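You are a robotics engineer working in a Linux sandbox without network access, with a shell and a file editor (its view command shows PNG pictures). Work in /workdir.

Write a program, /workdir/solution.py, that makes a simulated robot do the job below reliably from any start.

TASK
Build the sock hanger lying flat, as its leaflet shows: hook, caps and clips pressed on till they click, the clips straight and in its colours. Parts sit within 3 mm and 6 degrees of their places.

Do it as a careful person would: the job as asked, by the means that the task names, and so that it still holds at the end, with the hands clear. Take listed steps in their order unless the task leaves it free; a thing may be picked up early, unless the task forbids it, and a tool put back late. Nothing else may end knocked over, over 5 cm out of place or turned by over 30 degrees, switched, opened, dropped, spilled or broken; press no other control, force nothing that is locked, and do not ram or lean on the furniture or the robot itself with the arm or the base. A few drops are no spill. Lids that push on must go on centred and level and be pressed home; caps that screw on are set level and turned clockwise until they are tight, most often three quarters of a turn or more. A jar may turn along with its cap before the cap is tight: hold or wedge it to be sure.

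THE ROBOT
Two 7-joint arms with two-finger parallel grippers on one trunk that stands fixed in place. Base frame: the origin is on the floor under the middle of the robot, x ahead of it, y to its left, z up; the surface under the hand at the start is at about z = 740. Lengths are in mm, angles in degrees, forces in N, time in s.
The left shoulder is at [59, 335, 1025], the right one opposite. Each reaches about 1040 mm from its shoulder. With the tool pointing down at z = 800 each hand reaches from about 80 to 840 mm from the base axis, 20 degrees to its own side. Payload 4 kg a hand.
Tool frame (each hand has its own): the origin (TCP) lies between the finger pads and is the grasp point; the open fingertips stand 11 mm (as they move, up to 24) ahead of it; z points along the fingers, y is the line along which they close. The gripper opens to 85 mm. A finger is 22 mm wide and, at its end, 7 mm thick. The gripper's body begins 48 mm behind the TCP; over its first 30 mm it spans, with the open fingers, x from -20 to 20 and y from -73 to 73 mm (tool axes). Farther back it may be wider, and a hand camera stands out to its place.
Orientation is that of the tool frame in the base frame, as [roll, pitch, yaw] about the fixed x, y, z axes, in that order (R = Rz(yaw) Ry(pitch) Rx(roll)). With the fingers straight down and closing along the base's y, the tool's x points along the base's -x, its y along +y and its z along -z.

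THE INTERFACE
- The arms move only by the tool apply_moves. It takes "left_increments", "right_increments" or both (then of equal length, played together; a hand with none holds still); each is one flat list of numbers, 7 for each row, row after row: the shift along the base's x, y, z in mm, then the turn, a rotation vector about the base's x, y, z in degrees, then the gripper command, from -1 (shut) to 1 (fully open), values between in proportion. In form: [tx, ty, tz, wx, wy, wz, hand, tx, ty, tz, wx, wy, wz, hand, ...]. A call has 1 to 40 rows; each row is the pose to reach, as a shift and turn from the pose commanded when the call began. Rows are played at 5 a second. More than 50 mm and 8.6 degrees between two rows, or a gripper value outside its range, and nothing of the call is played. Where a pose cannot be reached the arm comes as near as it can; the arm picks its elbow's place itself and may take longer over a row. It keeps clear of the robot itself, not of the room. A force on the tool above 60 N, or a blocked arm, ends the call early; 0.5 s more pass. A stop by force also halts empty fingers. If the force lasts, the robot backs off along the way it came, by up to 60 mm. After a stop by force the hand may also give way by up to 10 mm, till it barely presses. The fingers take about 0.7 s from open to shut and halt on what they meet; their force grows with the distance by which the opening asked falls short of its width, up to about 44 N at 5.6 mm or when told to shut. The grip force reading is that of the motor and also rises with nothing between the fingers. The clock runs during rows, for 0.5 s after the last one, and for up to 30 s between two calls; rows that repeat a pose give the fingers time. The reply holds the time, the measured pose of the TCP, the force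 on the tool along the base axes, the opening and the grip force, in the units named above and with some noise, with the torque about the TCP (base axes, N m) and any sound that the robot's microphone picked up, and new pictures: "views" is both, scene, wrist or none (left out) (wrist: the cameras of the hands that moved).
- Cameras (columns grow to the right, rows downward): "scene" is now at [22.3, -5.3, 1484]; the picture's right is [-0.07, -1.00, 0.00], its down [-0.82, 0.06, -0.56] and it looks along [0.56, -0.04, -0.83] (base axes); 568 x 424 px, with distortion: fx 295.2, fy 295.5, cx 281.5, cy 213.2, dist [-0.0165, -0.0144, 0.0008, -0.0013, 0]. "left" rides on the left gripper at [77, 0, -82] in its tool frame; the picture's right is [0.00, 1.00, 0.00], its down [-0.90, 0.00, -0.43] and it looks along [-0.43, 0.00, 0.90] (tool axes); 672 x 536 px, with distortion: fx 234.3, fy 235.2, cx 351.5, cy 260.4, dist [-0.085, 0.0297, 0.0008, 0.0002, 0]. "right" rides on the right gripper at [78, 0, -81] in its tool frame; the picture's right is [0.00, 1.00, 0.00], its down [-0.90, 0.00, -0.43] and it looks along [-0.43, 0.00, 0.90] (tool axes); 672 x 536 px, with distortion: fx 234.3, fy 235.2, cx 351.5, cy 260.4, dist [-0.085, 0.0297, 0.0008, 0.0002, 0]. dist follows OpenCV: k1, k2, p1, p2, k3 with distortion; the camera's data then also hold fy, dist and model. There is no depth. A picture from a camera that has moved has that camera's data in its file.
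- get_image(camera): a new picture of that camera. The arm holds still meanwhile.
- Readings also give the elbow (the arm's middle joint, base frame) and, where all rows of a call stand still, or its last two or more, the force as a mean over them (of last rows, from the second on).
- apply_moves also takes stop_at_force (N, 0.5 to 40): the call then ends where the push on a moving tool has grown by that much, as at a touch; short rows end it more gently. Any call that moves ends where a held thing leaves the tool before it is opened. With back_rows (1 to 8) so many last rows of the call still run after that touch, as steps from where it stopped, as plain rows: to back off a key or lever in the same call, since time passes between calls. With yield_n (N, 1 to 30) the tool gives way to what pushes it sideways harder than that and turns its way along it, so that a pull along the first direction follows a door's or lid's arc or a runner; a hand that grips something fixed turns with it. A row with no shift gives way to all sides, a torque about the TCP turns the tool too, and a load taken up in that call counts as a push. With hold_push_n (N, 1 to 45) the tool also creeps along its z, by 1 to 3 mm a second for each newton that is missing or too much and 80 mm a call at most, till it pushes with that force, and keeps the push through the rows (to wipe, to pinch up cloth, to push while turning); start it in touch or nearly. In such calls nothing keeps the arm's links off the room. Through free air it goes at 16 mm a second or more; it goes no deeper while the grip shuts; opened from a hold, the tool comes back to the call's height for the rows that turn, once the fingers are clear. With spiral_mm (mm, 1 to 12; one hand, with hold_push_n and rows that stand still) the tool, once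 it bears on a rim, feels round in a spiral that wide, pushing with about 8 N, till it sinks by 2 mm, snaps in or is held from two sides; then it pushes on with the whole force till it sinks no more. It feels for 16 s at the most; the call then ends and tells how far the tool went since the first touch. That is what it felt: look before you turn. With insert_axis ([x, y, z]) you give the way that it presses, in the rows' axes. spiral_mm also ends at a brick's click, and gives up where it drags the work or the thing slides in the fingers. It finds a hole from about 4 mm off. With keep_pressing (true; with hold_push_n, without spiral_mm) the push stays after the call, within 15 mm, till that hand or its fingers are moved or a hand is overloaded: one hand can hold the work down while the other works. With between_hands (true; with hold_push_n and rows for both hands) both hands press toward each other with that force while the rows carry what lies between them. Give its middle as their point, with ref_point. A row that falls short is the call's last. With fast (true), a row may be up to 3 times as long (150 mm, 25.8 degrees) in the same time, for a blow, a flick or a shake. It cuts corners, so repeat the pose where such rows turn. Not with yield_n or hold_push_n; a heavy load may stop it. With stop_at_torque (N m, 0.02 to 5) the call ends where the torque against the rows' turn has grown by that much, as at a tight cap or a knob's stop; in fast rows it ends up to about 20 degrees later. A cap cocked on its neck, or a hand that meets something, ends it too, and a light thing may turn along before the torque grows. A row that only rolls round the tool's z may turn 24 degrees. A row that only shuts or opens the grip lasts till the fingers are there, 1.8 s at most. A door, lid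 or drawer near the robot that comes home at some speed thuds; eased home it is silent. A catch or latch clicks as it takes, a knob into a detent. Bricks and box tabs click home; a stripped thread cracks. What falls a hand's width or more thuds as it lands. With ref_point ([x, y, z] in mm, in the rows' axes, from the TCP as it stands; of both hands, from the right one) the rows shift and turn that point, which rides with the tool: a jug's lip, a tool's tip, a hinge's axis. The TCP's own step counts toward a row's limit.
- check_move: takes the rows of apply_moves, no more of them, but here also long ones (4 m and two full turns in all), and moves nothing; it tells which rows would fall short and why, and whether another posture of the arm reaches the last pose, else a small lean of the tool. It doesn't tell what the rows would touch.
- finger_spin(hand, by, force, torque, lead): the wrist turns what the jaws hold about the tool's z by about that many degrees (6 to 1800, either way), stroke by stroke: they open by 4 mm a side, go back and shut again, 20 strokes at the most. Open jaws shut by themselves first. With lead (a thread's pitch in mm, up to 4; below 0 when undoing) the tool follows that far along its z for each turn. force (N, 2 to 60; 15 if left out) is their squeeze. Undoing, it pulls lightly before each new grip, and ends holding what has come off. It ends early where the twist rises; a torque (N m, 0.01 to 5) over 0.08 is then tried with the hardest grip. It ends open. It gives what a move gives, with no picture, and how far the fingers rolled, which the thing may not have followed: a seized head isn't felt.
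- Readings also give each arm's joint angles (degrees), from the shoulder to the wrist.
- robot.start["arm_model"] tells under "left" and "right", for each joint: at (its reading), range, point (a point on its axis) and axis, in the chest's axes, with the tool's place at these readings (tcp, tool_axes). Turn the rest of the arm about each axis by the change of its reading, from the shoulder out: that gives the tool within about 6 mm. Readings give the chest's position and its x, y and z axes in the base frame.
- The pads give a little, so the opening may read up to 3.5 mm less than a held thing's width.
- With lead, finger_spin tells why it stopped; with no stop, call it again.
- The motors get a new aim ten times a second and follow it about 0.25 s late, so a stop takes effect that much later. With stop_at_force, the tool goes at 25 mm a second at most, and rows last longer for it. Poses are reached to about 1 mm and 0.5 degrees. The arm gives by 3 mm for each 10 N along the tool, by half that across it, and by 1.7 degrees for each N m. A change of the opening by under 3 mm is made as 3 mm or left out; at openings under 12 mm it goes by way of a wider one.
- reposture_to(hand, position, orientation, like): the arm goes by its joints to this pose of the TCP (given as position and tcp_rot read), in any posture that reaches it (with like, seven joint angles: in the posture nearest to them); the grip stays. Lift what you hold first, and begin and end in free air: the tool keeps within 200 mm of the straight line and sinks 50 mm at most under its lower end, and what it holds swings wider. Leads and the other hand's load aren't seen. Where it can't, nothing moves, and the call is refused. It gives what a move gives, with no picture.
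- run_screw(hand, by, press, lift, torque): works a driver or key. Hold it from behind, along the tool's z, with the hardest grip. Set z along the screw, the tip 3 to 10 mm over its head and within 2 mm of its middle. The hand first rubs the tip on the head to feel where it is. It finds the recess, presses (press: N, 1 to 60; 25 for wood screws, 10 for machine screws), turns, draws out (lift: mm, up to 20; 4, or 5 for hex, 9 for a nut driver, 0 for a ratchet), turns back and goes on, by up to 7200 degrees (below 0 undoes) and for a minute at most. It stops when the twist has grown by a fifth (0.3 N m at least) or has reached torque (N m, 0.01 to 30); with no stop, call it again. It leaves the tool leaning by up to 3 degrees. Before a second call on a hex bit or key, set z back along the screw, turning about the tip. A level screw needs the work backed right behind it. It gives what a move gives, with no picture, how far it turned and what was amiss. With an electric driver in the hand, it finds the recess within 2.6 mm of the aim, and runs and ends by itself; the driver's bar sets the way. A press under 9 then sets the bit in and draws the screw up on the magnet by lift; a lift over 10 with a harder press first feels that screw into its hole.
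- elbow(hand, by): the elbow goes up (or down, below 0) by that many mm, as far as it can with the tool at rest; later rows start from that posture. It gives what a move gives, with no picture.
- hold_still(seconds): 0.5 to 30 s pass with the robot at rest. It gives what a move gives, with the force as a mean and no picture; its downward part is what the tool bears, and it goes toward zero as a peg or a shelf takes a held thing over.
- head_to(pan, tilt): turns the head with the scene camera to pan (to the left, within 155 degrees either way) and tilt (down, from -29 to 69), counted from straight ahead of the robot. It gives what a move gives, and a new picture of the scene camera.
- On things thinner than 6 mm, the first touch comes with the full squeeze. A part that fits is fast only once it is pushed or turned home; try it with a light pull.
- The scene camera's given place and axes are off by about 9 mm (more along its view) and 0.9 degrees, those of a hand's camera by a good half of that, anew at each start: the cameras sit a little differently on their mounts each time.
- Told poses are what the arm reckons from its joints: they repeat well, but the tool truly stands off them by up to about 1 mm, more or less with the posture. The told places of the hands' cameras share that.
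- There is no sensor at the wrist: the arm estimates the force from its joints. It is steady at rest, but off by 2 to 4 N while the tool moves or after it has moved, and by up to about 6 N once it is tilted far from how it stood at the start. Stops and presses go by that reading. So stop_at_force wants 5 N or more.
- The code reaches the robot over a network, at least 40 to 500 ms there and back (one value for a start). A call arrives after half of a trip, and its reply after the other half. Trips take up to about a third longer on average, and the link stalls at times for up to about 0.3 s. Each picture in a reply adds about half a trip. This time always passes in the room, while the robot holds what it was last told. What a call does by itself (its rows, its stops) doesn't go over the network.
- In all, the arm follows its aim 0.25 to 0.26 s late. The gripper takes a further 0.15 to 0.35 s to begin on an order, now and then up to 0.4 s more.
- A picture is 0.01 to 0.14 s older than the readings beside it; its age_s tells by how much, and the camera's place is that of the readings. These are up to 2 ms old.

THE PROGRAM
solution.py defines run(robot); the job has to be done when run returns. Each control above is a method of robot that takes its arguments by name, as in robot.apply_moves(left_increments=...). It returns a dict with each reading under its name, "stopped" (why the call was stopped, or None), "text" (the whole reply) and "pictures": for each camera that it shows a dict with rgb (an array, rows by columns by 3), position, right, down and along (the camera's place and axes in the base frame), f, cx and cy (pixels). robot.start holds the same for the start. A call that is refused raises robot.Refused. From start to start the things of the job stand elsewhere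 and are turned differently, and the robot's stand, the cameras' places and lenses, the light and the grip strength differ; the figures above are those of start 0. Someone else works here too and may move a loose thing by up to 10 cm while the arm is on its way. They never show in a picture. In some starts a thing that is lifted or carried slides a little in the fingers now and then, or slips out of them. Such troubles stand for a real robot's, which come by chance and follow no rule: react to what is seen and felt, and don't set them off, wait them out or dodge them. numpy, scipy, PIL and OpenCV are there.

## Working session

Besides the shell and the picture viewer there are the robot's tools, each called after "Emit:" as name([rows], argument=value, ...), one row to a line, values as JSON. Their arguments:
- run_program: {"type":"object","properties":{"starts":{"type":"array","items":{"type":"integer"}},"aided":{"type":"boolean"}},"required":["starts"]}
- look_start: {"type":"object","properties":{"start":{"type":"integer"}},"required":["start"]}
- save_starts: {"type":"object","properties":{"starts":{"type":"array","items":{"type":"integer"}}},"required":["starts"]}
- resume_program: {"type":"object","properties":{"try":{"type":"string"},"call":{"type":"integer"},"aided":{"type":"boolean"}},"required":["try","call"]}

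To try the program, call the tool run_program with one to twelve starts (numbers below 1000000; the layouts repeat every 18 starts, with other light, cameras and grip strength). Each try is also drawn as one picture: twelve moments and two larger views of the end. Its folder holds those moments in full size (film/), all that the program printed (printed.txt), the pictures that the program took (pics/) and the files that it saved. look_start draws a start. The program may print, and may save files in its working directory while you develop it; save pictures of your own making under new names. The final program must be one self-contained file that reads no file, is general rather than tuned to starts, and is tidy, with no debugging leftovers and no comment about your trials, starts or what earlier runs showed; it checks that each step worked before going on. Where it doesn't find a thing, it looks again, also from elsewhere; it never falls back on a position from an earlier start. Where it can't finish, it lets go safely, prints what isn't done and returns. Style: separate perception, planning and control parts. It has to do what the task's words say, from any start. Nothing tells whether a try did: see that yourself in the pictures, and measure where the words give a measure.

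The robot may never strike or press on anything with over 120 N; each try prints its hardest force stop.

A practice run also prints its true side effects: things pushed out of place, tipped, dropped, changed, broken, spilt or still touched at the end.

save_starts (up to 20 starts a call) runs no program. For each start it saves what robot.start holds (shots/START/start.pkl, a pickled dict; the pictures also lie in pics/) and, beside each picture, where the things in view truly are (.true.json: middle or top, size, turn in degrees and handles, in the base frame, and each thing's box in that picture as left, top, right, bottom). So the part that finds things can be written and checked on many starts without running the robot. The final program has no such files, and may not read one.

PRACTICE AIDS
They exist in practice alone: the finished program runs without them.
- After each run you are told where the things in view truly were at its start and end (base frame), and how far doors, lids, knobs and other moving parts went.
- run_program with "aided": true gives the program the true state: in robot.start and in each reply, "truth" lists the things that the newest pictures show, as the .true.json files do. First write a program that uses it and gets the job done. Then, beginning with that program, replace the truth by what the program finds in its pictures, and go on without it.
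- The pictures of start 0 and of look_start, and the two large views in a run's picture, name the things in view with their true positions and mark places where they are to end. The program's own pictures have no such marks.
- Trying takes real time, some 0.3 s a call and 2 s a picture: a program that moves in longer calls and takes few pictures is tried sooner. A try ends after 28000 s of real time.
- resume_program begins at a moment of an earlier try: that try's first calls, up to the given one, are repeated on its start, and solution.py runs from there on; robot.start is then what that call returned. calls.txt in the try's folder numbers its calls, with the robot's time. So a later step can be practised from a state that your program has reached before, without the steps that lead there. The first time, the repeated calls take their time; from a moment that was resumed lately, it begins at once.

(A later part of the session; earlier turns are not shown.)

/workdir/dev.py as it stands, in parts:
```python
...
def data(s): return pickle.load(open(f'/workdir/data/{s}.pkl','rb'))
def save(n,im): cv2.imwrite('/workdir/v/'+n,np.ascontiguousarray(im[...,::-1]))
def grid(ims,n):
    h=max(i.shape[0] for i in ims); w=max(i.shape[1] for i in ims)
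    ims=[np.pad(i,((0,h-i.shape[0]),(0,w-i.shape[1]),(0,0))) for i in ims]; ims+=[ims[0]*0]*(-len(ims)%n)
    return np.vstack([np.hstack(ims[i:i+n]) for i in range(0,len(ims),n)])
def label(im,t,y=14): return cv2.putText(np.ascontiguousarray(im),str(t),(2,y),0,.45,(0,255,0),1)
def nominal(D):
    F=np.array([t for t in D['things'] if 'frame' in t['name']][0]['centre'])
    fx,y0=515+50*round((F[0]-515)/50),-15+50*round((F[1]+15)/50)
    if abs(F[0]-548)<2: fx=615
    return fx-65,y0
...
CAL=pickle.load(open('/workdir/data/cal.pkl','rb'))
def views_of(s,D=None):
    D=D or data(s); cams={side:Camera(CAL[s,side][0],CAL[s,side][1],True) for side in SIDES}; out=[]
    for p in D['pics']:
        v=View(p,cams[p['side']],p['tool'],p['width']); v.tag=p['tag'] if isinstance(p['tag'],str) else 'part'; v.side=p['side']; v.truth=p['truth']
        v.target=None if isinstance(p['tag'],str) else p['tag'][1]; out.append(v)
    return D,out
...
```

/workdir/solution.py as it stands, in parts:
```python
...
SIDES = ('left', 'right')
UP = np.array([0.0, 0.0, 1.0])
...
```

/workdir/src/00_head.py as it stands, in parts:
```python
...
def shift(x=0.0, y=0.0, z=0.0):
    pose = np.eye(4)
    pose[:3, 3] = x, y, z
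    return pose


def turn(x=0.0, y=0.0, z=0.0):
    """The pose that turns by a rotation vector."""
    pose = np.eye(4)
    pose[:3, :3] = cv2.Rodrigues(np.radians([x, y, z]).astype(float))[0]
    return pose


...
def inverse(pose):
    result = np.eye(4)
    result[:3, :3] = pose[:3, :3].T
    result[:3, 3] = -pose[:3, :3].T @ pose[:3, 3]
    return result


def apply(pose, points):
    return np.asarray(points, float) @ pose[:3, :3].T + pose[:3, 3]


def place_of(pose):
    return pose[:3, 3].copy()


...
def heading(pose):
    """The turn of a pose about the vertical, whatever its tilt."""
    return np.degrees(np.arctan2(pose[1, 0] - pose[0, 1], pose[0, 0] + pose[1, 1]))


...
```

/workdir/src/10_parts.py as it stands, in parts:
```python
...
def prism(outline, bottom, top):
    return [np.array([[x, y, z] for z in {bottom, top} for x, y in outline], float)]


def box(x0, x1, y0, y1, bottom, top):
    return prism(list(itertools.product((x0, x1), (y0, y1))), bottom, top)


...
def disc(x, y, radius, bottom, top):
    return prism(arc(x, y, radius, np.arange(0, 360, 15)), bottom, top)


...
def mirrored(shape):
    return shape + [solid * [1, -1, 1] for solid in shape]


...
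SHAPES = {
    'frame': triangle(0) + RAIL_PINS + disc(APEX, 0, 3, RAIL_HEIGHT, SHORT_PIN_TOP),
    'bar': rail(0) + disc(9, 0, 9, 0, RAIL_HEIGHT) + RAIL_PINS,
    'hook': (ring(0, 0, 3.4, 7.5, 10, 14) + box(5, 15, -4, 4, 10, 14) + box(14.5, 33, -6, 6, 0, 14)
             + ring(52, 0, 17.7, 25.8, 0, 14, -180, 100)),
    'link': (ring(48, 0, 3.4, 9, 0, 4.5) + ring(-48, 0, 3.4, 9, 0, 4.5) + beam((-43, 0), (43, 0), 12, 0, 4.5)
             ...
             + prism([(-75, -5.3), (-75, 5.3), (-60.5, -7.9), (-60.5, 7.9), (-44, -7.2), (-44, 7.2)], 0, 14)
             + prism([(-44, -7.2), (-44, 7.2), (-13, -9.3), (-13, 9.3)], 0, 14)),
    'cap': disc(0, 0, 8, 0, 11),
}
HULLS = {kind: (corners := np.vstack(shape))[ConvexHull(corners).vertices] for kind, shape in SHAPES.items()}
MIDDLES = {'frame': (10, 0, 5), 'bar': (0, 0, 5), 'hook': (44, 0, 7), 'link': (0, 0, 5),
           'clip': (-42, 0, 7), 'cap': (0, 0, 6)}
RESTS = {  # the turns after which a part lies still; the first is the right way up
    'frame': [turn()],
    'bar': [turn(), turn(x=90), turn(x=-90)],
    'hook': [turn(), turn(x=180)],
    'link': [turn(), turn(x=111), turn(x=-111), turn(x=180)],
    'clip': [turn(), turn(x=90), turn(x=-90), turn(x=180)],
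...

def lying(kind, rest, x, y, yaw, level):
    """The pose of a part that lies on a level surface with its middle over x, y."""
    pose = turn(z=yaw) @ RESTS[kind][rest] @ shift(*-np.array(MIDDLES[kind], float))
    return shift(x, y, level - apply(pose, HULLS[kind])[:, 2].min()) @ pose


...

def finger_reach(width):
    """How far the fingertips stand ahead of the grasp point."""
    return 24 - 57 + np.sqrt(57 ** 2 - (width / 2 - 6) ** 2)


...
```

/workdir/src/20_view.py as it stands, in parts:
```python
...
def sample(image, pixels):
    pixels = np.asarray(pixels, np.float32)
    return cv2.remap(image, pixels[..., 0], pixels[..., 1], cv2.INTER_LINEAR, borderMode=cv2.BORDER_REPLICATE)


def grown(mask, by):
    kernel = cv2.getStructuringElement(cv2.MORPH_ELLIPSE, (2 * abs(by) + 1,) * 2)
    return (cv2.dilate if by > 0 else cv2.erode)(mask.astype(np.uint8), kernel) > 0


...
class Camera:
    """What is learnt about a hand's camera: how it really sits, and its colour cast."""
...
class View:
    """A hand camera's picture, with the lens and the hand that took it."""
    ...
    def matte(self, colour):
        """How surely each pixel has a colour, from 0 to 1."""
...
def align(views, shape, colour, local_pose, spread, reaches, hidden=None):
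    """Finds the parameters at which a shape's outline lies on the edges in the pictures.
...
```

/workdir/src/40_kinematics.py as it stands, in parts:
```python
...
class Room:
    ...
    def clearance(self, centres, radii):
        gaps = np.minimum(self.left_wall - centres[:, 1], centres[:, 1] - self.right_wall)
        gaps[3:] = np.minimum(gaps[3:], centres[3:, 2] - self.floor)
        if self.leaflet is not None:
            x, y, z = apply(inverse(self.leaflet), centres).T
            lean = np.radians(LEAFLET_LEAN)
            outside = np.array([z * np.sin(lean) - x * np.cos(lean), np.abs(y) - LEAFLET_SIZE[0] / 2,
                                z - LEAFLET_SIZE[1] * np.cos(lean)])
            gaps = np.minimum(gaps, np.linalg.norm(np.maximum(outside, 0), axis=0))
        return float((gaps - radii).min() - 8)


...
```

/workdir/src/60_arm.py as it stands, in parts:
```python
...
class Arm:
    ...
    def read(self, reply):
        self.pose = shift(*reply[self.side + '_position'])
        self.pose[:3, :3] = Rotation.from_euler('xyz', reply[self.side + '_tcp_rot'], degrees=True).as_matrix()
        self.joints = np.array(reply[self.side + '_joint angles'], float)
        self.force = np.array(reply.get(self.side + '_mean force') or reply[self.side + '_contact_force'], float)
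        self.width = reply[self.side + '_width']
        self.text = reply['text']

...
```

View /workdir/v/ov.png

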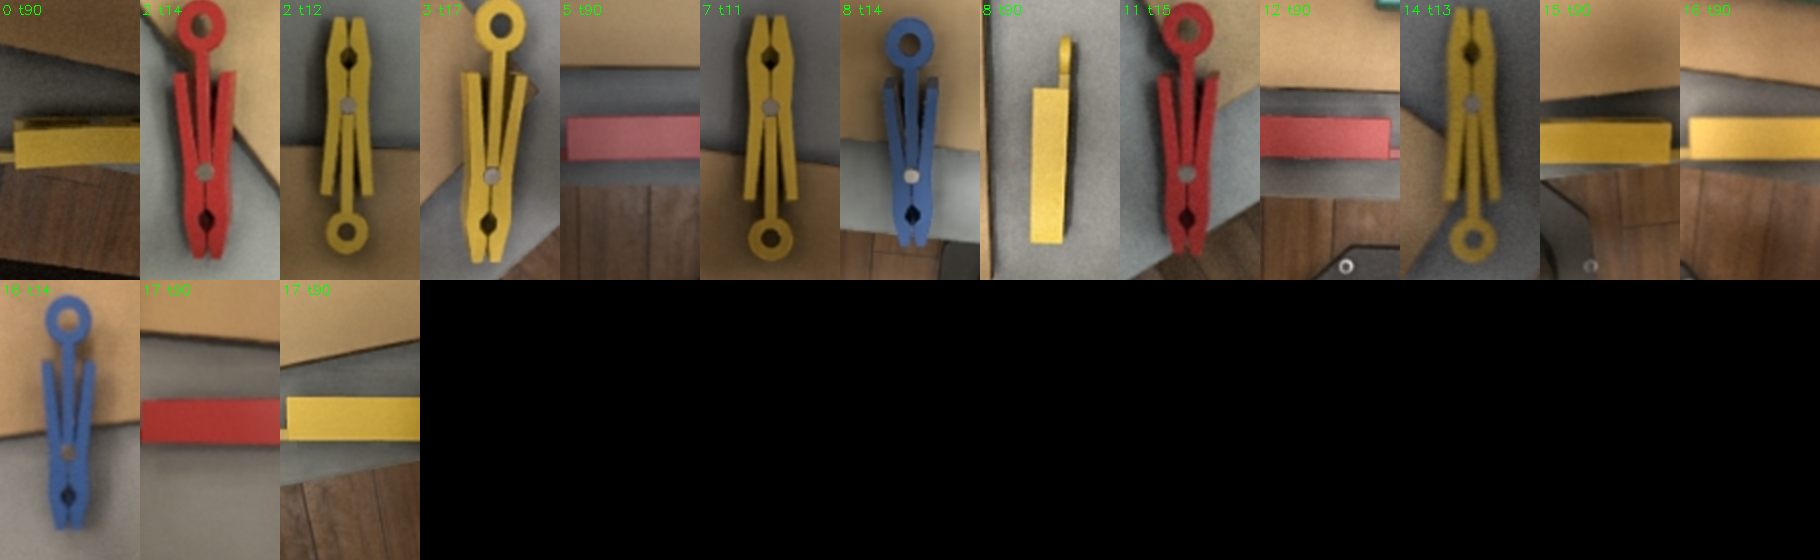

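View /workdir/v/ov2.png

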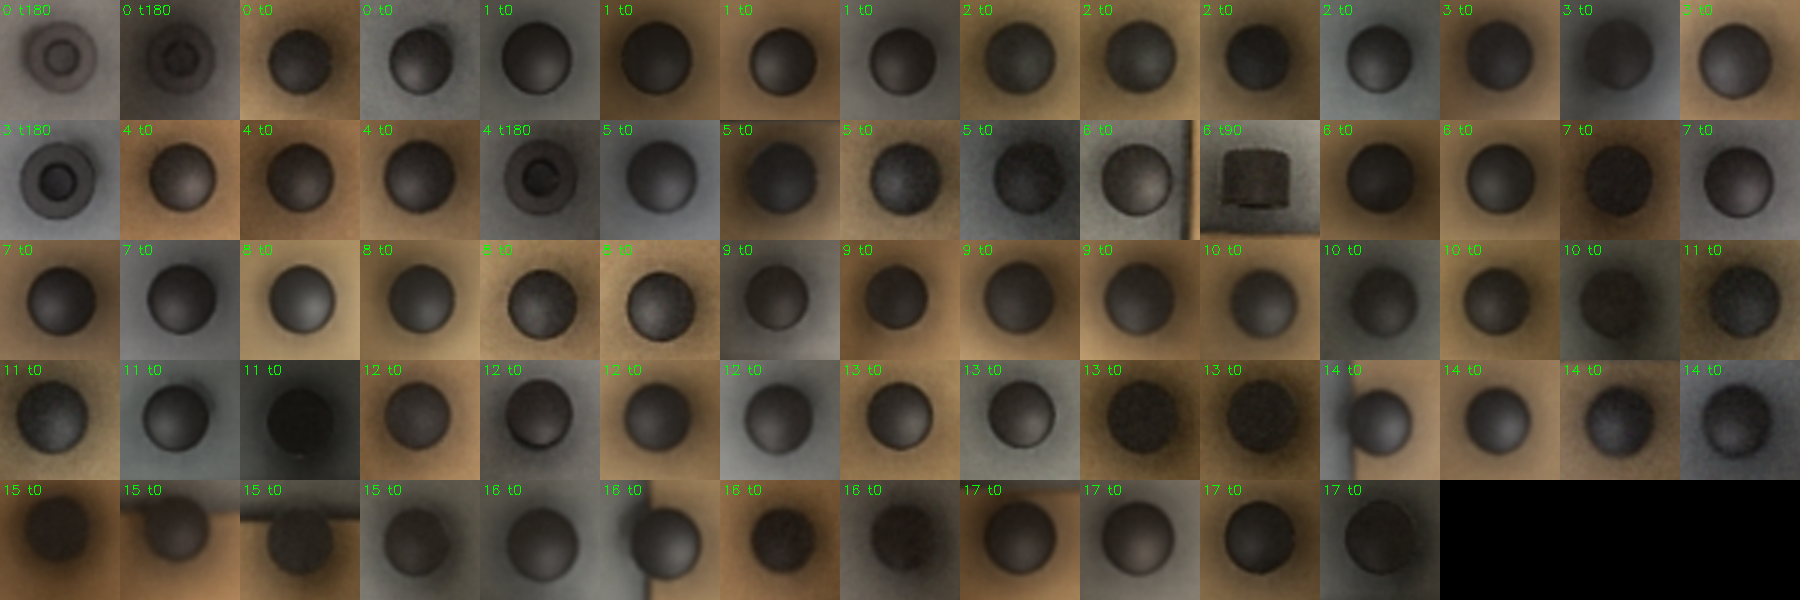

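```bash
cd /workdir && python - <<'E'
p='src/10_parts.py'; s=open(p).read()
s=s.replace("+ prism([(-44, -7.2), (-44, 7.2), (-13, -9.3), (-13, 9.3)], 0, 14)),","+ mirrored(prism([(-44, 2.2), (-44, 7.2), (-13, 5.4), (-13, 9.3)], 0, 14))),")
s=s.replace("    'cap': disc(0, 0, 8, 0, 11),","    'cap': [np.vstack(disc(0, 0, 8, 0, 9.8) + disc(0, 0, 6.2, 11.5, 11.5) + disc(0, 0, 3, 12, 12))],")
old=s[s.index("def lying("):s.index("def finger_reach")]
new='''def cloud(shape, step=1.5):
    """Points along the edges and across the faces of a shape."""
    points = []
    for solid in shape:
        for a, b in itertools.combinations(solid, 2):
            points.append(np.linspace(a, b, int(np.linalg.norm(b - a) / step) + 2))
    points = np.vstack(points)
    return points[np.unique(np.round(points / step), axis=0, return_index=True)[1]]


CLOUDS = {kind: cloud(shape) for kind, shape in SHAPES.items()}


def lying(kind, rest, x, y, yaw, level):
    """The pose of a part that lies on a level surface with its middle over x, y."""
    pose = turn(z=yaw) @ RESTS[kind][rest] @ shift(*-np.array(MIDDLES[kind], float))
    return shift(x, y, level - apply(pose, HULLS[kind])[:, 2].min()) @ pose


@dataclass(eq=False)
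class Part:
    kind: str
    colour: str
    pose: np.ndarray
    rest: int = 0  # which of RESTS it lies in
    score: float = 0.0  # how well it matched the picture
    handled: int = 0  # how often it was taken up

    @property
    def middle(self):
        return apply(self.pose, MIDDLES[self.kind])

    @property
    def lean(self):
        """Its pose without the turn of its rest."""
        return self.pose @ inverse(RESTS[self.kind][self.rest])

    @property
    def yaw(self):
        return heading(self.lean)

    @property
    def tilt(self):
        return np.degrees(np.arccos(min(1.0, self.lean[2, 2])))

    @property
    def name(self):
        return f'{self.colour} {self.kind}'


BOARD_DEPTH, BOARD_WIDTH, BOARD_THICKNESS = 340.0, 880.0, 9.0
BOARD = [box(x, x + 34, y, y + 40, 0, 0)[0] for x in np.arange(-170, 170, 34) for y in np.arange(-440, 440, 40)]
TABLE_HEIGHT, TABLE_WIDTH, TABLE_RIM = 740.0, 1240.0, 45.0
LEAFLET_WIDTH, LEAFLET_HEIGHT, LEAFLET_LEAN = 420.0, 297.0, 30.0


'''
s=s.replace(old,new)
open(p,'w').write(s)
p='src/40_kinematics.py'; s=open(p).read()
s=s.replace("LEAFLET_SIZE[0]","LEAFLET_WIDTH").replace("LEAFLET_SIZE[1]","LEAFLET_HEIGHT")
s=s[:s.index("\n\nLEAFLET_SIZE")]
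open(p,'w').write(s)
E
cat > t_leaf.py <<'E'
from dev import *
ims=[];h=[]
for s in (0,1,2,7,11,13):
    D,vs=views_of(s)
    ims+=[label(v.rgb.copy(),s) for v in vs if v.tag=='leaflet'][:1]
    h+=[label(v.rgb.copy(),s) for v in vs if v.tag=='home' and v.side=='right']
save('ov.png',grid(ims,3)); save('ov2.png',grid(h,3))
E
python t_leaf.py
```

```text
(no output)
```

View /workdir/v/ov.png

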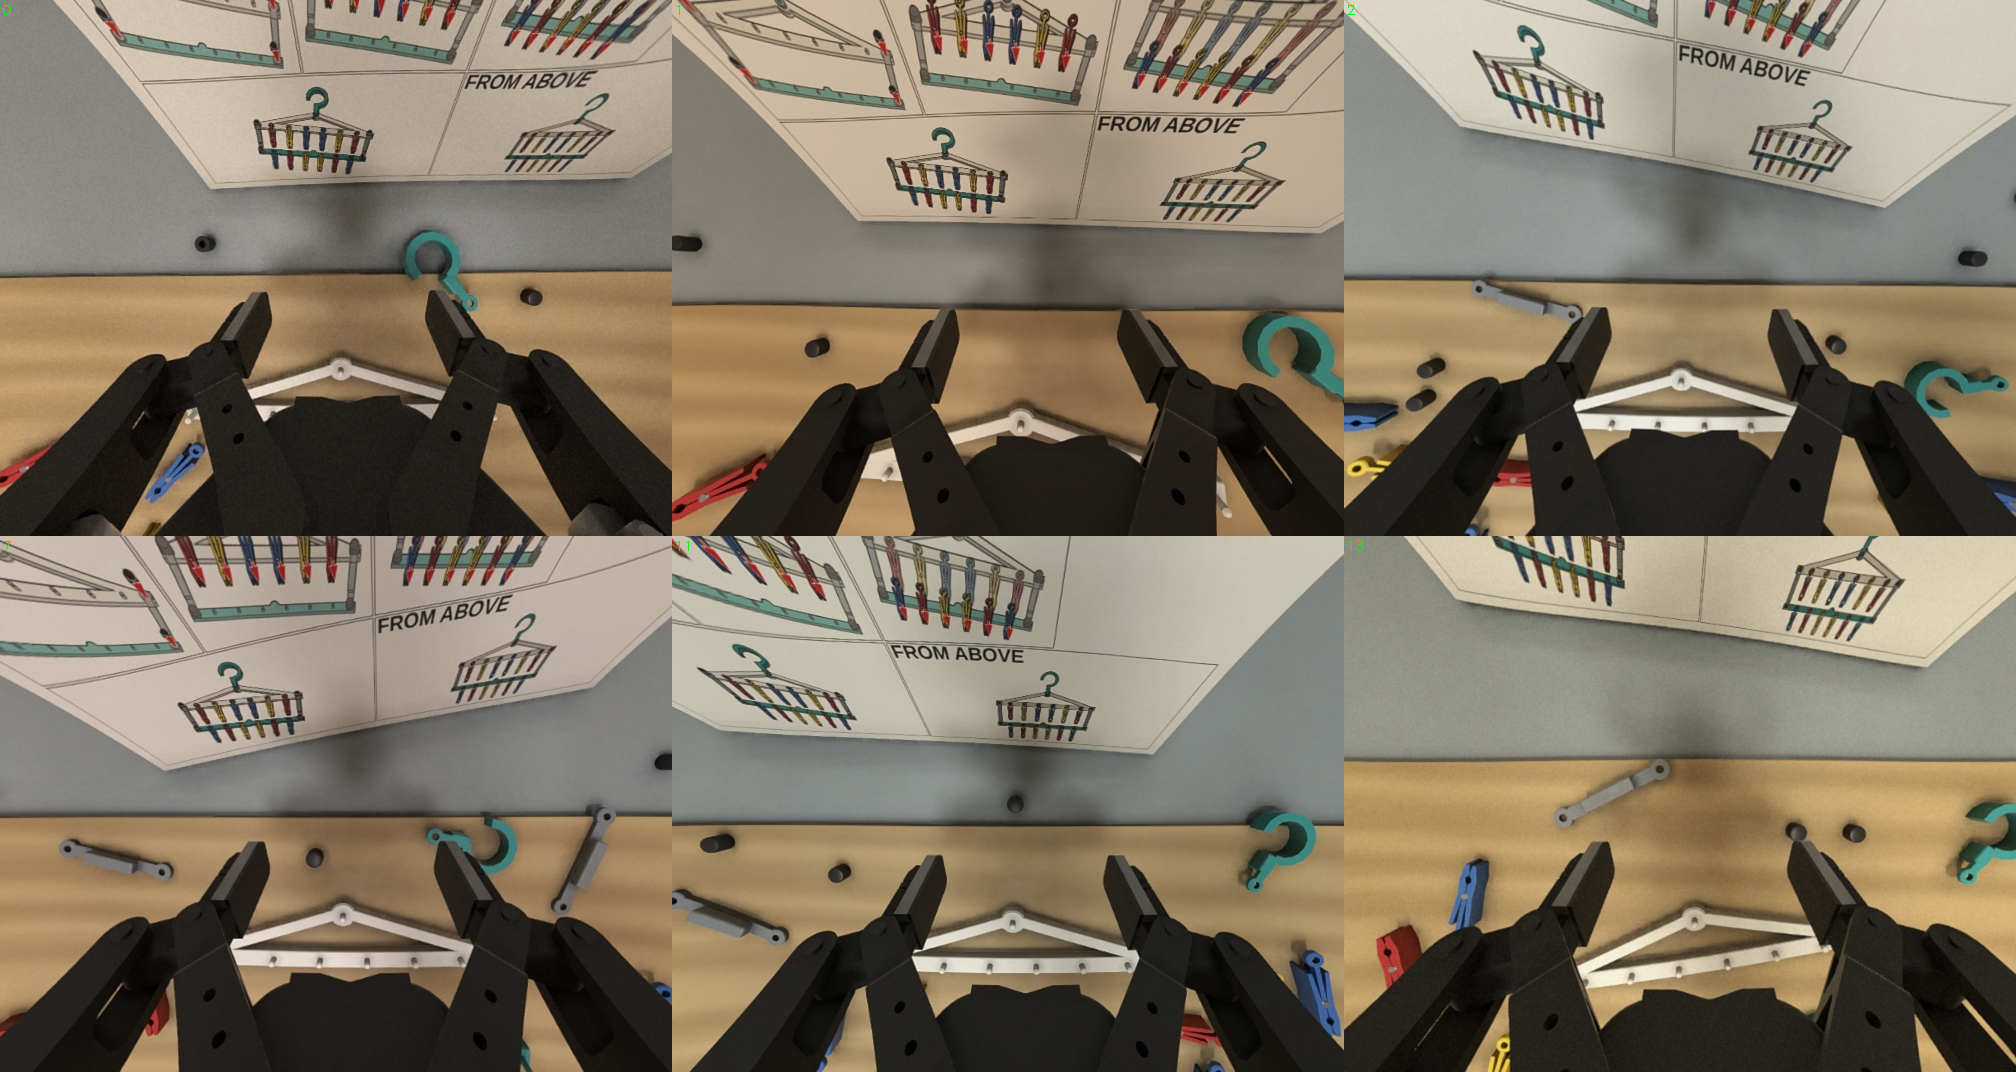

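View /workdir/v/ov2.png

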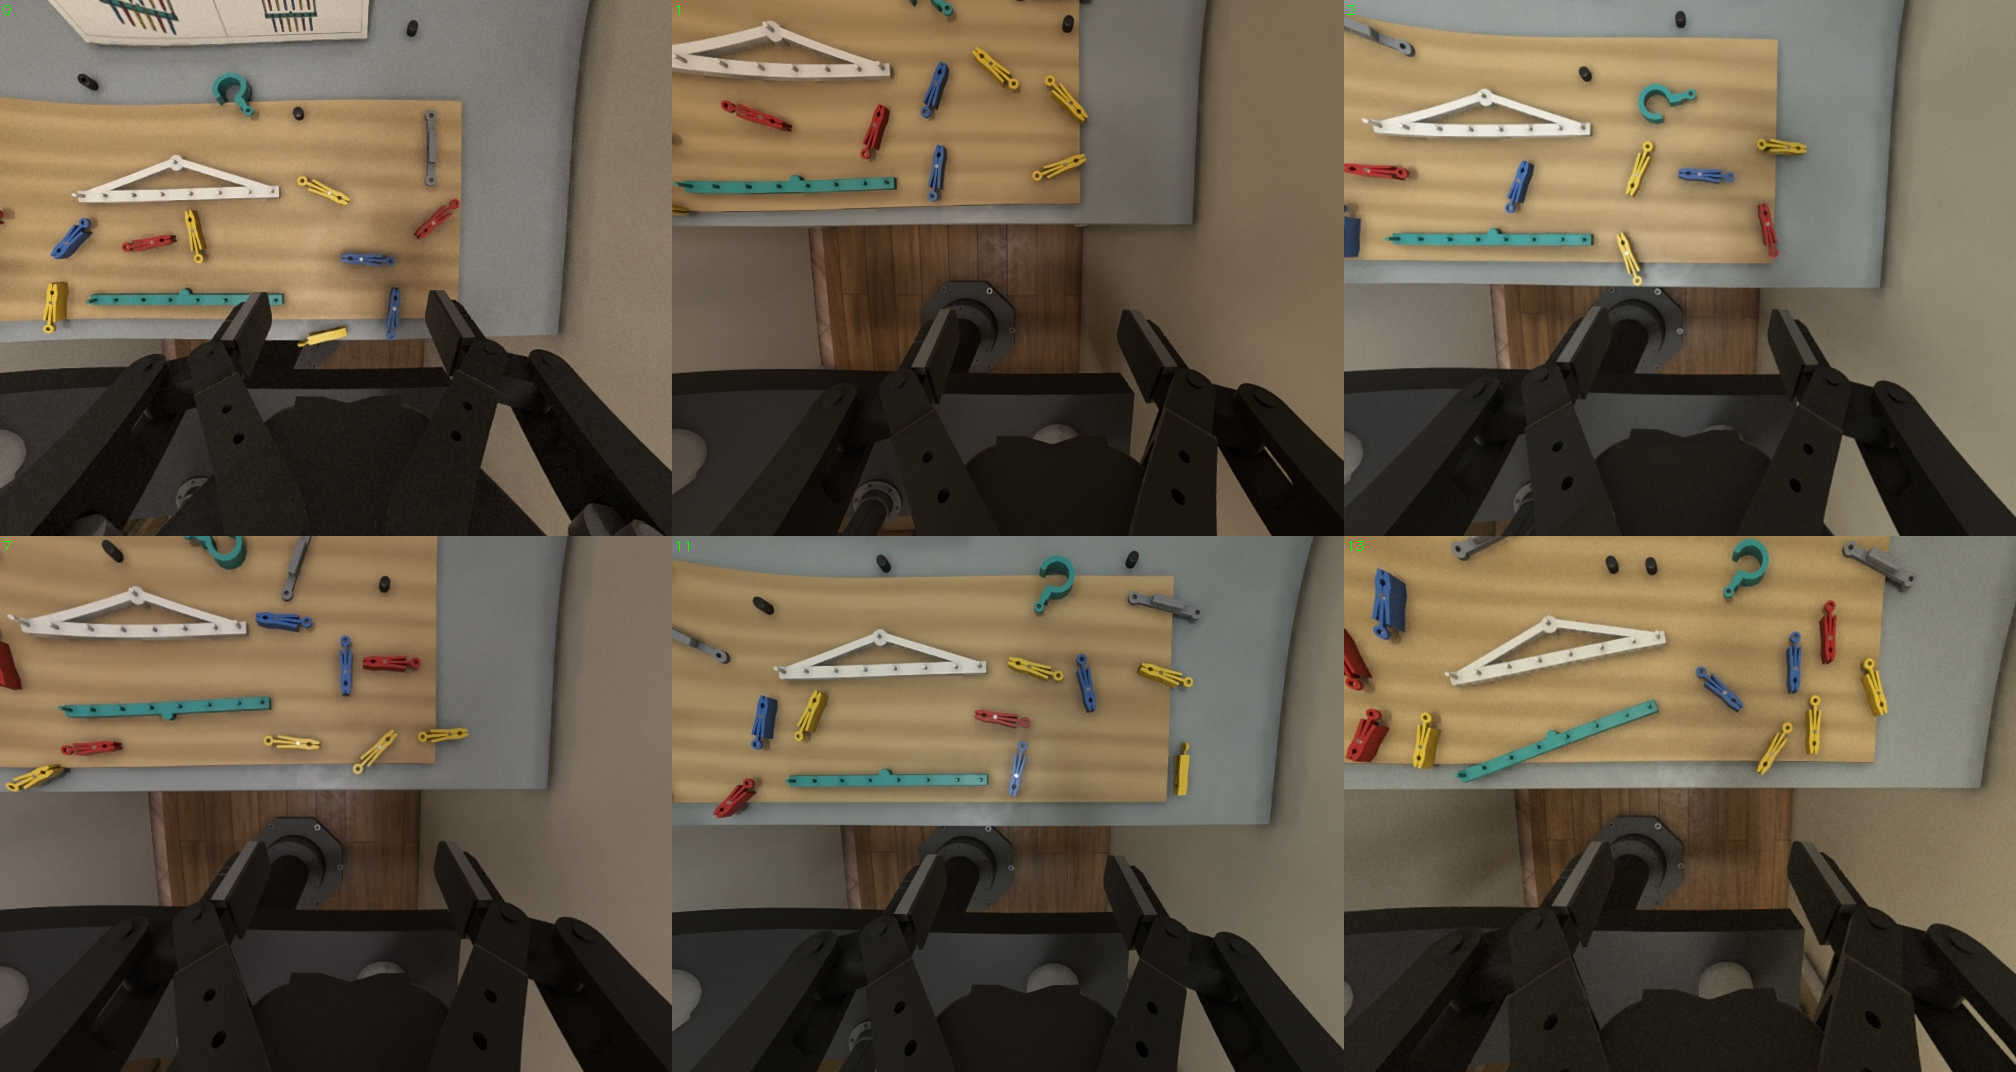

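```bash
cd /workdir && cat > src/24_layout.py <<'E'


# ======================================================================================
# Perception: the board, the frame and the leaflet
# ======================================================================================

class TopView:
    """A level grid onto which pictures are laid, to be searched for shapes."""

    def __init__(self, centre, half_size, step):
        self.step = step
        axes = [c + step * np.arange(-(half // step), half // step + 1) for c, half in zip(centre[:2], half_size)]
        self.points = np.stack(np.meshgrid(*axes, [centre[2]], indexing='ij'), -1)[:, :, 0]

    def lay(self, view, image):
        """The image on the grid, and where the view is free."""
        pixels = view.pixels(self.points)
        return sample(image, pixels), sample(view.clear, pixels) > 0

    def mosaic(self, views, colour):
        """From -1 where the views agree that the colour is absent to 1 where it is there."""
        laid = [self.lay(view, 2 * view.matte(colour) - 1) for view in views]
        return np.float32(sum(image * seen for image, seen in laid) / np.maximum(sum(seen for _, seen in laid), 1))

    def stencil(self, shape, pose, margin):
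        """A shape's footprint around the middle of a square with a margin."""
        solids = [apply(pose, solid)[:, 1::-1] / self.step for solid in shape]
        half = int(np.linalg.norm(np.vstack(solids), axis=1).max() + margin / self.step) + 1
        mask = np.zeros((8 * half + 4,) * 2, np.uint8)
        for solid in solids:
            cv2.fillConvexPoly(mask, cv2.convexHull(np.round((solid + half) * 4 + 1.5).astype(np.int32)), 1)
        return cv2.resize(np.float32(mask), None, fx=0.25, fy=0.25, interpolation=cv2.INTER_AREA)

    def search(self, evidence, shape, pose, yaws, rim):
        """The x, y and yaw at which the shape is most plainly filled and its rim empty, and how plainly."""
        inside = self.stencil(shape, pose, rim)
        outside = grown(inside > 0.5, round(rim / self.step)) * (1 - inside)
        template = np.float32(inside / inside.sum() - outside / outside.sum()) / 2
        best = (-1.0,)
        for yaw in yaws:
            scores = cv2.filter2D(evidence, -1, rotated(template, yaw), borderType=cv2.BORDER_CONSTANT)
            index = np.unravel_index(np.argmax(scores), scores.shape)
            best = max(best, (float(scores[index]), *self.points[index][:2], yaw))
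        return best[1:], best[0]


def rotated(template, yaw):
    middle = (len(template) - 1) / 2
    return cv2.warpAffine(template, cv2.getRotationMatrix2D((middle, middle), float(yaw), 1), template.shape[:2])


def level_fit(views, shape, colour, pose, reaches):
    def posed(parameters):
        return pose @ shift(*parameters[:2]) @ turn(z=parameters[2])

    parameters, found = align(views, shape, colour, lambda parameters, view: inverse(view.pose) @ posed(parameters),
                              [20, 20, 5], reaches)
    return posed(parameters), found


def find_board(views):
    """The middle of the wooden board's top, or None."""
    level = TABLE_HEIGHT + BOARD_THICKNESS
    grid = TopView((600, 0, level), (400, 760), 8)
    (x, y, yaw), score = grid.search(grid.mosaic(views, 'wood'), BOARD, np.eye(4), np.arange(-15, 16, 3), 32)
    return level_fit(views, BOARD, 'wood', shift(x, y, level) @ turn(z=yaw), [14, 8, 4])[0] if score > 0.4 else None


def measure_cast(view, board):
    """A camera's colour cast, from its view of the board."""
    logs, seen = TopView(place_of(board), (140, 400), 6).lay(view, view.logs)
    return view.camera.cast + np.median(logs[seen] - logs[seen][:, 1:2], axis=0) - WOOD_TINT


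def find_frame(views, board):
    """The pose of the white frame, or None."""
    grid = TopView(place_of(board) + RAIL_HEIGHT * UP, (180, 440), 3)
    best = (0.3, None)
    for view in views:
        (x, y, yaw), score = grid.search(grid.mosaic([view], 'white'), FRAME_FACE, np.eye(4), range(0, 360, 4), 9)
        if score > best[0]:
            best = score, level_fit([view], FRAME_FACE, 'white', shift(x, y, board[2, 3]) @ turn(z=yaw), [8, 4, 2])[0]
    return best[1]


def on_leaflet(across, up):
    """Points of the paper in the leaflet's axes: across runs to the reader's right from the middle."""
    across, up = np.broadcast_arrays(across, up)
    lean = np.radians(LEAFLET_LEAN)
    return np.stack([up * np.sin(lean), -across, up * np.cos(lean)], -1)


def find_leaflet(view, board):
    """The middle of the leaflet's lower edge, where the bright paper meets the table, or None."""
    half, along, up = LEAFLET_WIDTH / 2, np.linspace(-190, 190, 16), np.linspace(15, 120, 8)
    inner = np.vstack([on_leaflet(along, 5), on_leaflet(half - 7, up), on_leaflet(7 - half, up)])
    outer = np.vstack([on_leaflet(along, -7), on_leaflet(half + 7, up), on_leaflet(-7 - half, up)])
    light = cv2.GaussianBlur(view.logs[..., 1], (0, 0), 1.5)
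    offsets = TopView((BOARD_DEPTH / 2 + 105, 0, -BOARD_THICKNESS), (80, 240), 5).points.reshape(-1, 1, 3)
    best = (0.4, None)
    for yaw in np.arange(-24, 24.1, 1.5):
        pixels = [view.pixels(apply(board, offsets + apply(turn(z=yaw), points))) for points in (inner, outer)]
        seen = sample(view.clear, pixels[0]) * sample(view.clear, pixels[1])
        scores = (seen * np.tanh(4 * (sample(light, pixels[0]) - sample(light, pixels[1])))).mean(1)
        if scores.max() > best[0]:
            best = scores.max(), board @ shift(*offsets[np.argmax(scores), 0]) @ turn(z=yaw)
    if best[1] is None:
        return None
    paper = [on_leaflet([x, x, x + 30, x + 30], [y, y + 33, y, y + 33])
             for x in np.arange(-half, half, 30) for y in np.arange(0, LEAFLET_HEIGHT, 33)]
    return level_fit([view], paper, 'white', best[1], [8, 4, 3])[0]
E
cat > t_layout.py <<'E'
from dev import *
ims=[]
for s in range(18):
    D=data(s); bx,y0=nominal(D); cams={k:Camera() for k in SIDES}
    vs=[View(p,cams[p['side']],p['tool'],p['width']) for p in D['pics'] if p['tag']=='home']
    t0=time.time(); B=find_board(vs); t1=time.time()
    casts=[measure_cast(v,B) for v in vs]
    for v,c in zip(vs,casts): v.camera.cast=c
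    F=find_frame(vs,B); t2=time.time()
    D,ws=views_of(s,D)
    B2,f=level_fit([v for v in ws if v.tag in('survey','cal')],BOARD,'wood',B,[10,5,3])
    G=CAL[s,'left'][2]
    t3=time.time(); Ls=[find_leaflet(v,B2) for v in ws if v.tag=='leaflet' or (v.tag in('survey','cal') and v.side=='right')]; t4=time.time()
    print(s,B[:2,3]-(bx,y0),round(heading(B),1),B2[:2,3]-(bx,y0),round(heading(B2),2),round(f,2),'cast',casts[0]-CAL[s,'left'][1],'frame',None if F is None else (F[:2,3]-G[:2,3],round(heading(F)-heading(G),1)),'t',np.diff([t0,t1,t2,t3,t4]))
    print('    ',[None if L is None else (*(L[:2,3]-(bx,y0)).round().tolist(),round(float(heading(L)),1)) for L in Ls])
    L=Ls[-1] if Ls[-1] is not None else Ls[-2]
    v=[v for v in ws if v.tag=='leaflet'][0]
    a,u=np.meshgrid(np.arange(-210,210,.5),np.arange(110,-10,-.5))
    ims.append(label(sample(v.rgb,v.pixels(apply(L,on_leaflet(a,u)))),s))
save('ov.png',grid(ims,2))
E
python t_layout.py
```

```text
0 [9.94 6.1 ] -0.1 [ 9.63 -0.48] 0.02 0.83 cast [-0.  0.  0.] frame (array([-0. , -1.3]), np.float64(0.5)) t [0.1  0.61 0.46 6.13]
     [None, (272.0, -85.0, 1.4), (273.0, -91.0, 1.3), (272.0, -82.0, 1.4), (272.0, -82.0, 1.5), None, None, (270.0, -81.0, 1.3), (270.0, -88.0, 1.3)]
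1 [-2.59 -2.62] 0.3 [-5.62 -0.36] 0.73 0.8 cast [-0.  0.  0.] frame (array([ 1.8 , -1.24]), np.float64(-0.4)) t [0.11 0.56 0.34 5.78]
     [None, (242.0, -45.0, -1.7), (242.0, -49.0, -1.7), (242.0, -48.0, -1.7), (243.0, -41.0, -1.7), None, None, (241.0, -40.0, -1.8), (240.0, -47.0, -1.7)]
2 [5.63 4.11] -0.3 [10.36  0.32] -0.07 0.85 cast [0. 0. 0.] frame (array([-4.21, -5.31]), np.float64(-0.7)) t [0.11 0.57 0.32 5.84]
     [None, (296.0, 10.0, -10.1), (297.0, 4.0, -10.0), None, (298.0, 14.0, -10.2), None, None, (294.0, 4.0, -10.1), (294.0, 8.0, -10.1)]
3 [21.28 -1.49] 0.2 [10.57 -0.16] 0.12 0.76 cast [ 0.  0. -0.] frame (array([3.17, 4.34]), np.float64(-0.2)) t [0.11 0.59 0.34 5.77]
     [None, (258.0, 97.0, -2.8), (261.0, 90.0, -2.8), None, (260.0, 100.0, -2.8), None, None, (256.0, 91.0, -2.9), (256.0, 96.0, -2.9)]
4 [20.81 -1.01] 1.2 [11.18  6.05] 1.32 0.77 cast [-0.01  0.    0.  ] frame (array([ 9.92, -1.35]), np.float64(-0.1)) t [0.11 0.6  0.35 5.63]
     [None, (251.0, -23.0, 4.7), (252.0, -29.0, 4.7), (251.0, -20.0, 4.6), (251.0, -19.0, 4.6), None, None, (249.0, -18.0, 4.6), (249.0, -25.0, 4.6)]
5 [15.79 -2.3 ] 0.0 [10.87 -1.7 ] -0.03 0.84 cast [0. 0. 0.] frame (array([10.94,  9.52]), np.float64(-0.6)) t [0.09 0.63 0.38 5.77]
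     [None, (283.0, -20.0, 1.0), (285.0, -27.0, 1.0), None, (286.0, -15.0, 1.0), None, None, (282.0, -13.0, 1.0), (280.0, -22.0, 1.0)]
6 [13.86  3.54] 0.7 [10.1  -0.37] 0.01 0.76 cast [-0.  0.  0.] frame (array([8.5 , 3.18]), np.float64(0.1)) t [0.09 0.64 0.38 5.9 ]
     [None, (246.0, 1.0, 0.1), (247.0, -5.0, 0.0), (246.0, -4.0, 0.1), (248.0, 5.0, 0.1), None, None, (244.0, 4.0, 0.0), (244.0, -1.0, 0.0)]
7 [ 7.77 -0.84] 0.1 [ 9.67 -0.38] 0.02 0.81 cast [-0.  0. -0.] frame (array([-4.1 , -4.32]), np.float64(0.6)) t [0.11 0.62 0.41 5.91]
     [None, (268.0, -30.0, 10.8), (269.0, -35.0, 10.6), (267.0, -27.0, 10.7), (268.0, -27.0, 10.8), None, None, (263.0, -26.0, 10.7), (266.0, -33.0, 10.7)]
8 [10.73  1.88] -0.1 [ 9.28 -0.73] -0.01 0.78 cast [0. 0. 0.] frame (array([2.92, 5.14]), np.float64(0.4)) t [0.11 0.59 0.38 5.71]
     [None, None, None, None, (281.0, 103.0, 3.7), None, None, (277.0, 94.0, 3.6), (277.0, 98.0, 3.5)]
9 [10.75 -3.48] 0.6 [10.26  0.21] -0.0 0.75 cast [-0.  0. -0.] frame (array([0.85, 0.77]), np.float64(0.5)) t [0.11 0.57 0.38 6.02]
     [None, (246.0, 1.0, -0.0), (248.0, -5.0, 0.0), (247.0, 4.0, 0.0), (247.0, 5.0, -0.0), None, None, (244.0, 6.0, -0.0), (244.0, -1.0, -0.0)]
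10 [10.73  3.58] -0.1 [9.59 0.55] 0.03 0.81 cast [-0.  0.  0.] frame (array([1.08, 4.42]), np.float64(-0.1)) t [0.1  0.57 0.38 5.88]
     [None, (271.0, 118.0, -3.5), (272.0, 111.0, -3.5), (272.0, 112.0, -3.5), (274.0, 123.0, -3.4), None, None, (269.0, 111.0, -3.5), (269.0, 116.0, -3.4)]
11 [-2.31  2.78] -0.2 [ 9.73 -0.99] 0.15 0.72 cast [-0.01  0.    0.  ] frame (array([-13.77,  -5.26]), np.float64(0.2)) t [0.11 0.61 0.43 5.98]
     [None, (263.0, 78.0, -3.1), (264.0, 72.0, -3.1), (263.0, 74.0, -2.9), (263.0, 80.0, -2.9), None, None, (261.0, 71.0, -3.1), (260.0, 76.0, -3.1)]
12 [ 9.55 -2.47] -0.1 [10.77  0.95] 0.01 0.8 cast [0. 0. 0.] frame (array([3.2, 5.6]), np.float64(-0.6)) t [0.2  0.58 0.35 5.55]
     [None, (272.0, -66.0, -4.4), (273.0, -72.0, -4.6), None, None, None, None, (271.0, -62.0, -4.5), (270.0, -69.0, -4.5)]
13 [ 65.45 -51.8 ] 0.3 [ 60.92 -50.54] 0.01 0.73 cast [ 0.    0.   -0.01] frame (array([7.74, 3.41]), np.float64(-0.1)) t [0.11 0.65 0.43 6.02]
     [None, None, (348.0, -16.0, -7.1), None, None, None, None, (344.0, -17.0, -7.2), (344.0, -12.0, -7.1)]
14 [ 7.42 -0.47] 0.8 [9.25 1.9 ] 0.65 0.75 cast [-0.  0.  0.] frame (array([-7.29,  6.76]), np.float64(0.4)) t [0.11 0.63 0.4  5.96]
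     [None, (255.0, 87.0, -13.1), (256.0, 83.0, -13.1), (256.0, 83.0, -13.1), (258.0, 90.0, -13.1), None, None, (254.0, 83.0, -13.2), (253.0, 87.0, -13.1)]
15 [  0.16 -29.14] -0.0 [  0.68 -23.06] -0.04 0.59 cast [-0.  0. -0.] frame (array([ -3.81, -12.15]), np.float64(0.4)) t [0.13 0.57 0.36 5.56]
     [None, None, (304.0, -104.0, 10.4), None, None, None, None, (288.0, -64.0, 12.8), (290.0, -71.0, 12.9)]
16 [2.96 7.87] 0.3 [4.32 2.72] 0.15 0.76 cast [-0.    0.    0.01] frame (array([-4.09, -1.45]), np.float64(0.5)) t [0.09 0.56 0.35 5.81]
     [None, (277.0, -37.0, 7.6), (279.0, -42.0, 7.5), None, (276.0, -34.0, 7.6), None, None, (275.0, -34.0, 7.6), (276.0, -39.0, 7.6)]
17 [ 8.48 -6.79] 0.2 [10.48  0.05] 0.0 0.84 cast [-0.  0. -0.] frame (array([ 4.48, -3.28]), np.float64(-0.2)) t [0.09 0.61 0.38 5.91]
     [None, (244.0, 25.0, 0.9), (245.0, 21.0, 0.9), (245.0, 28.0, 0.9), (246.0, 29.0, 0.8), None, None, (243.0, 20.0, 0.8), (243.0, 33.0, 0.8)]
```

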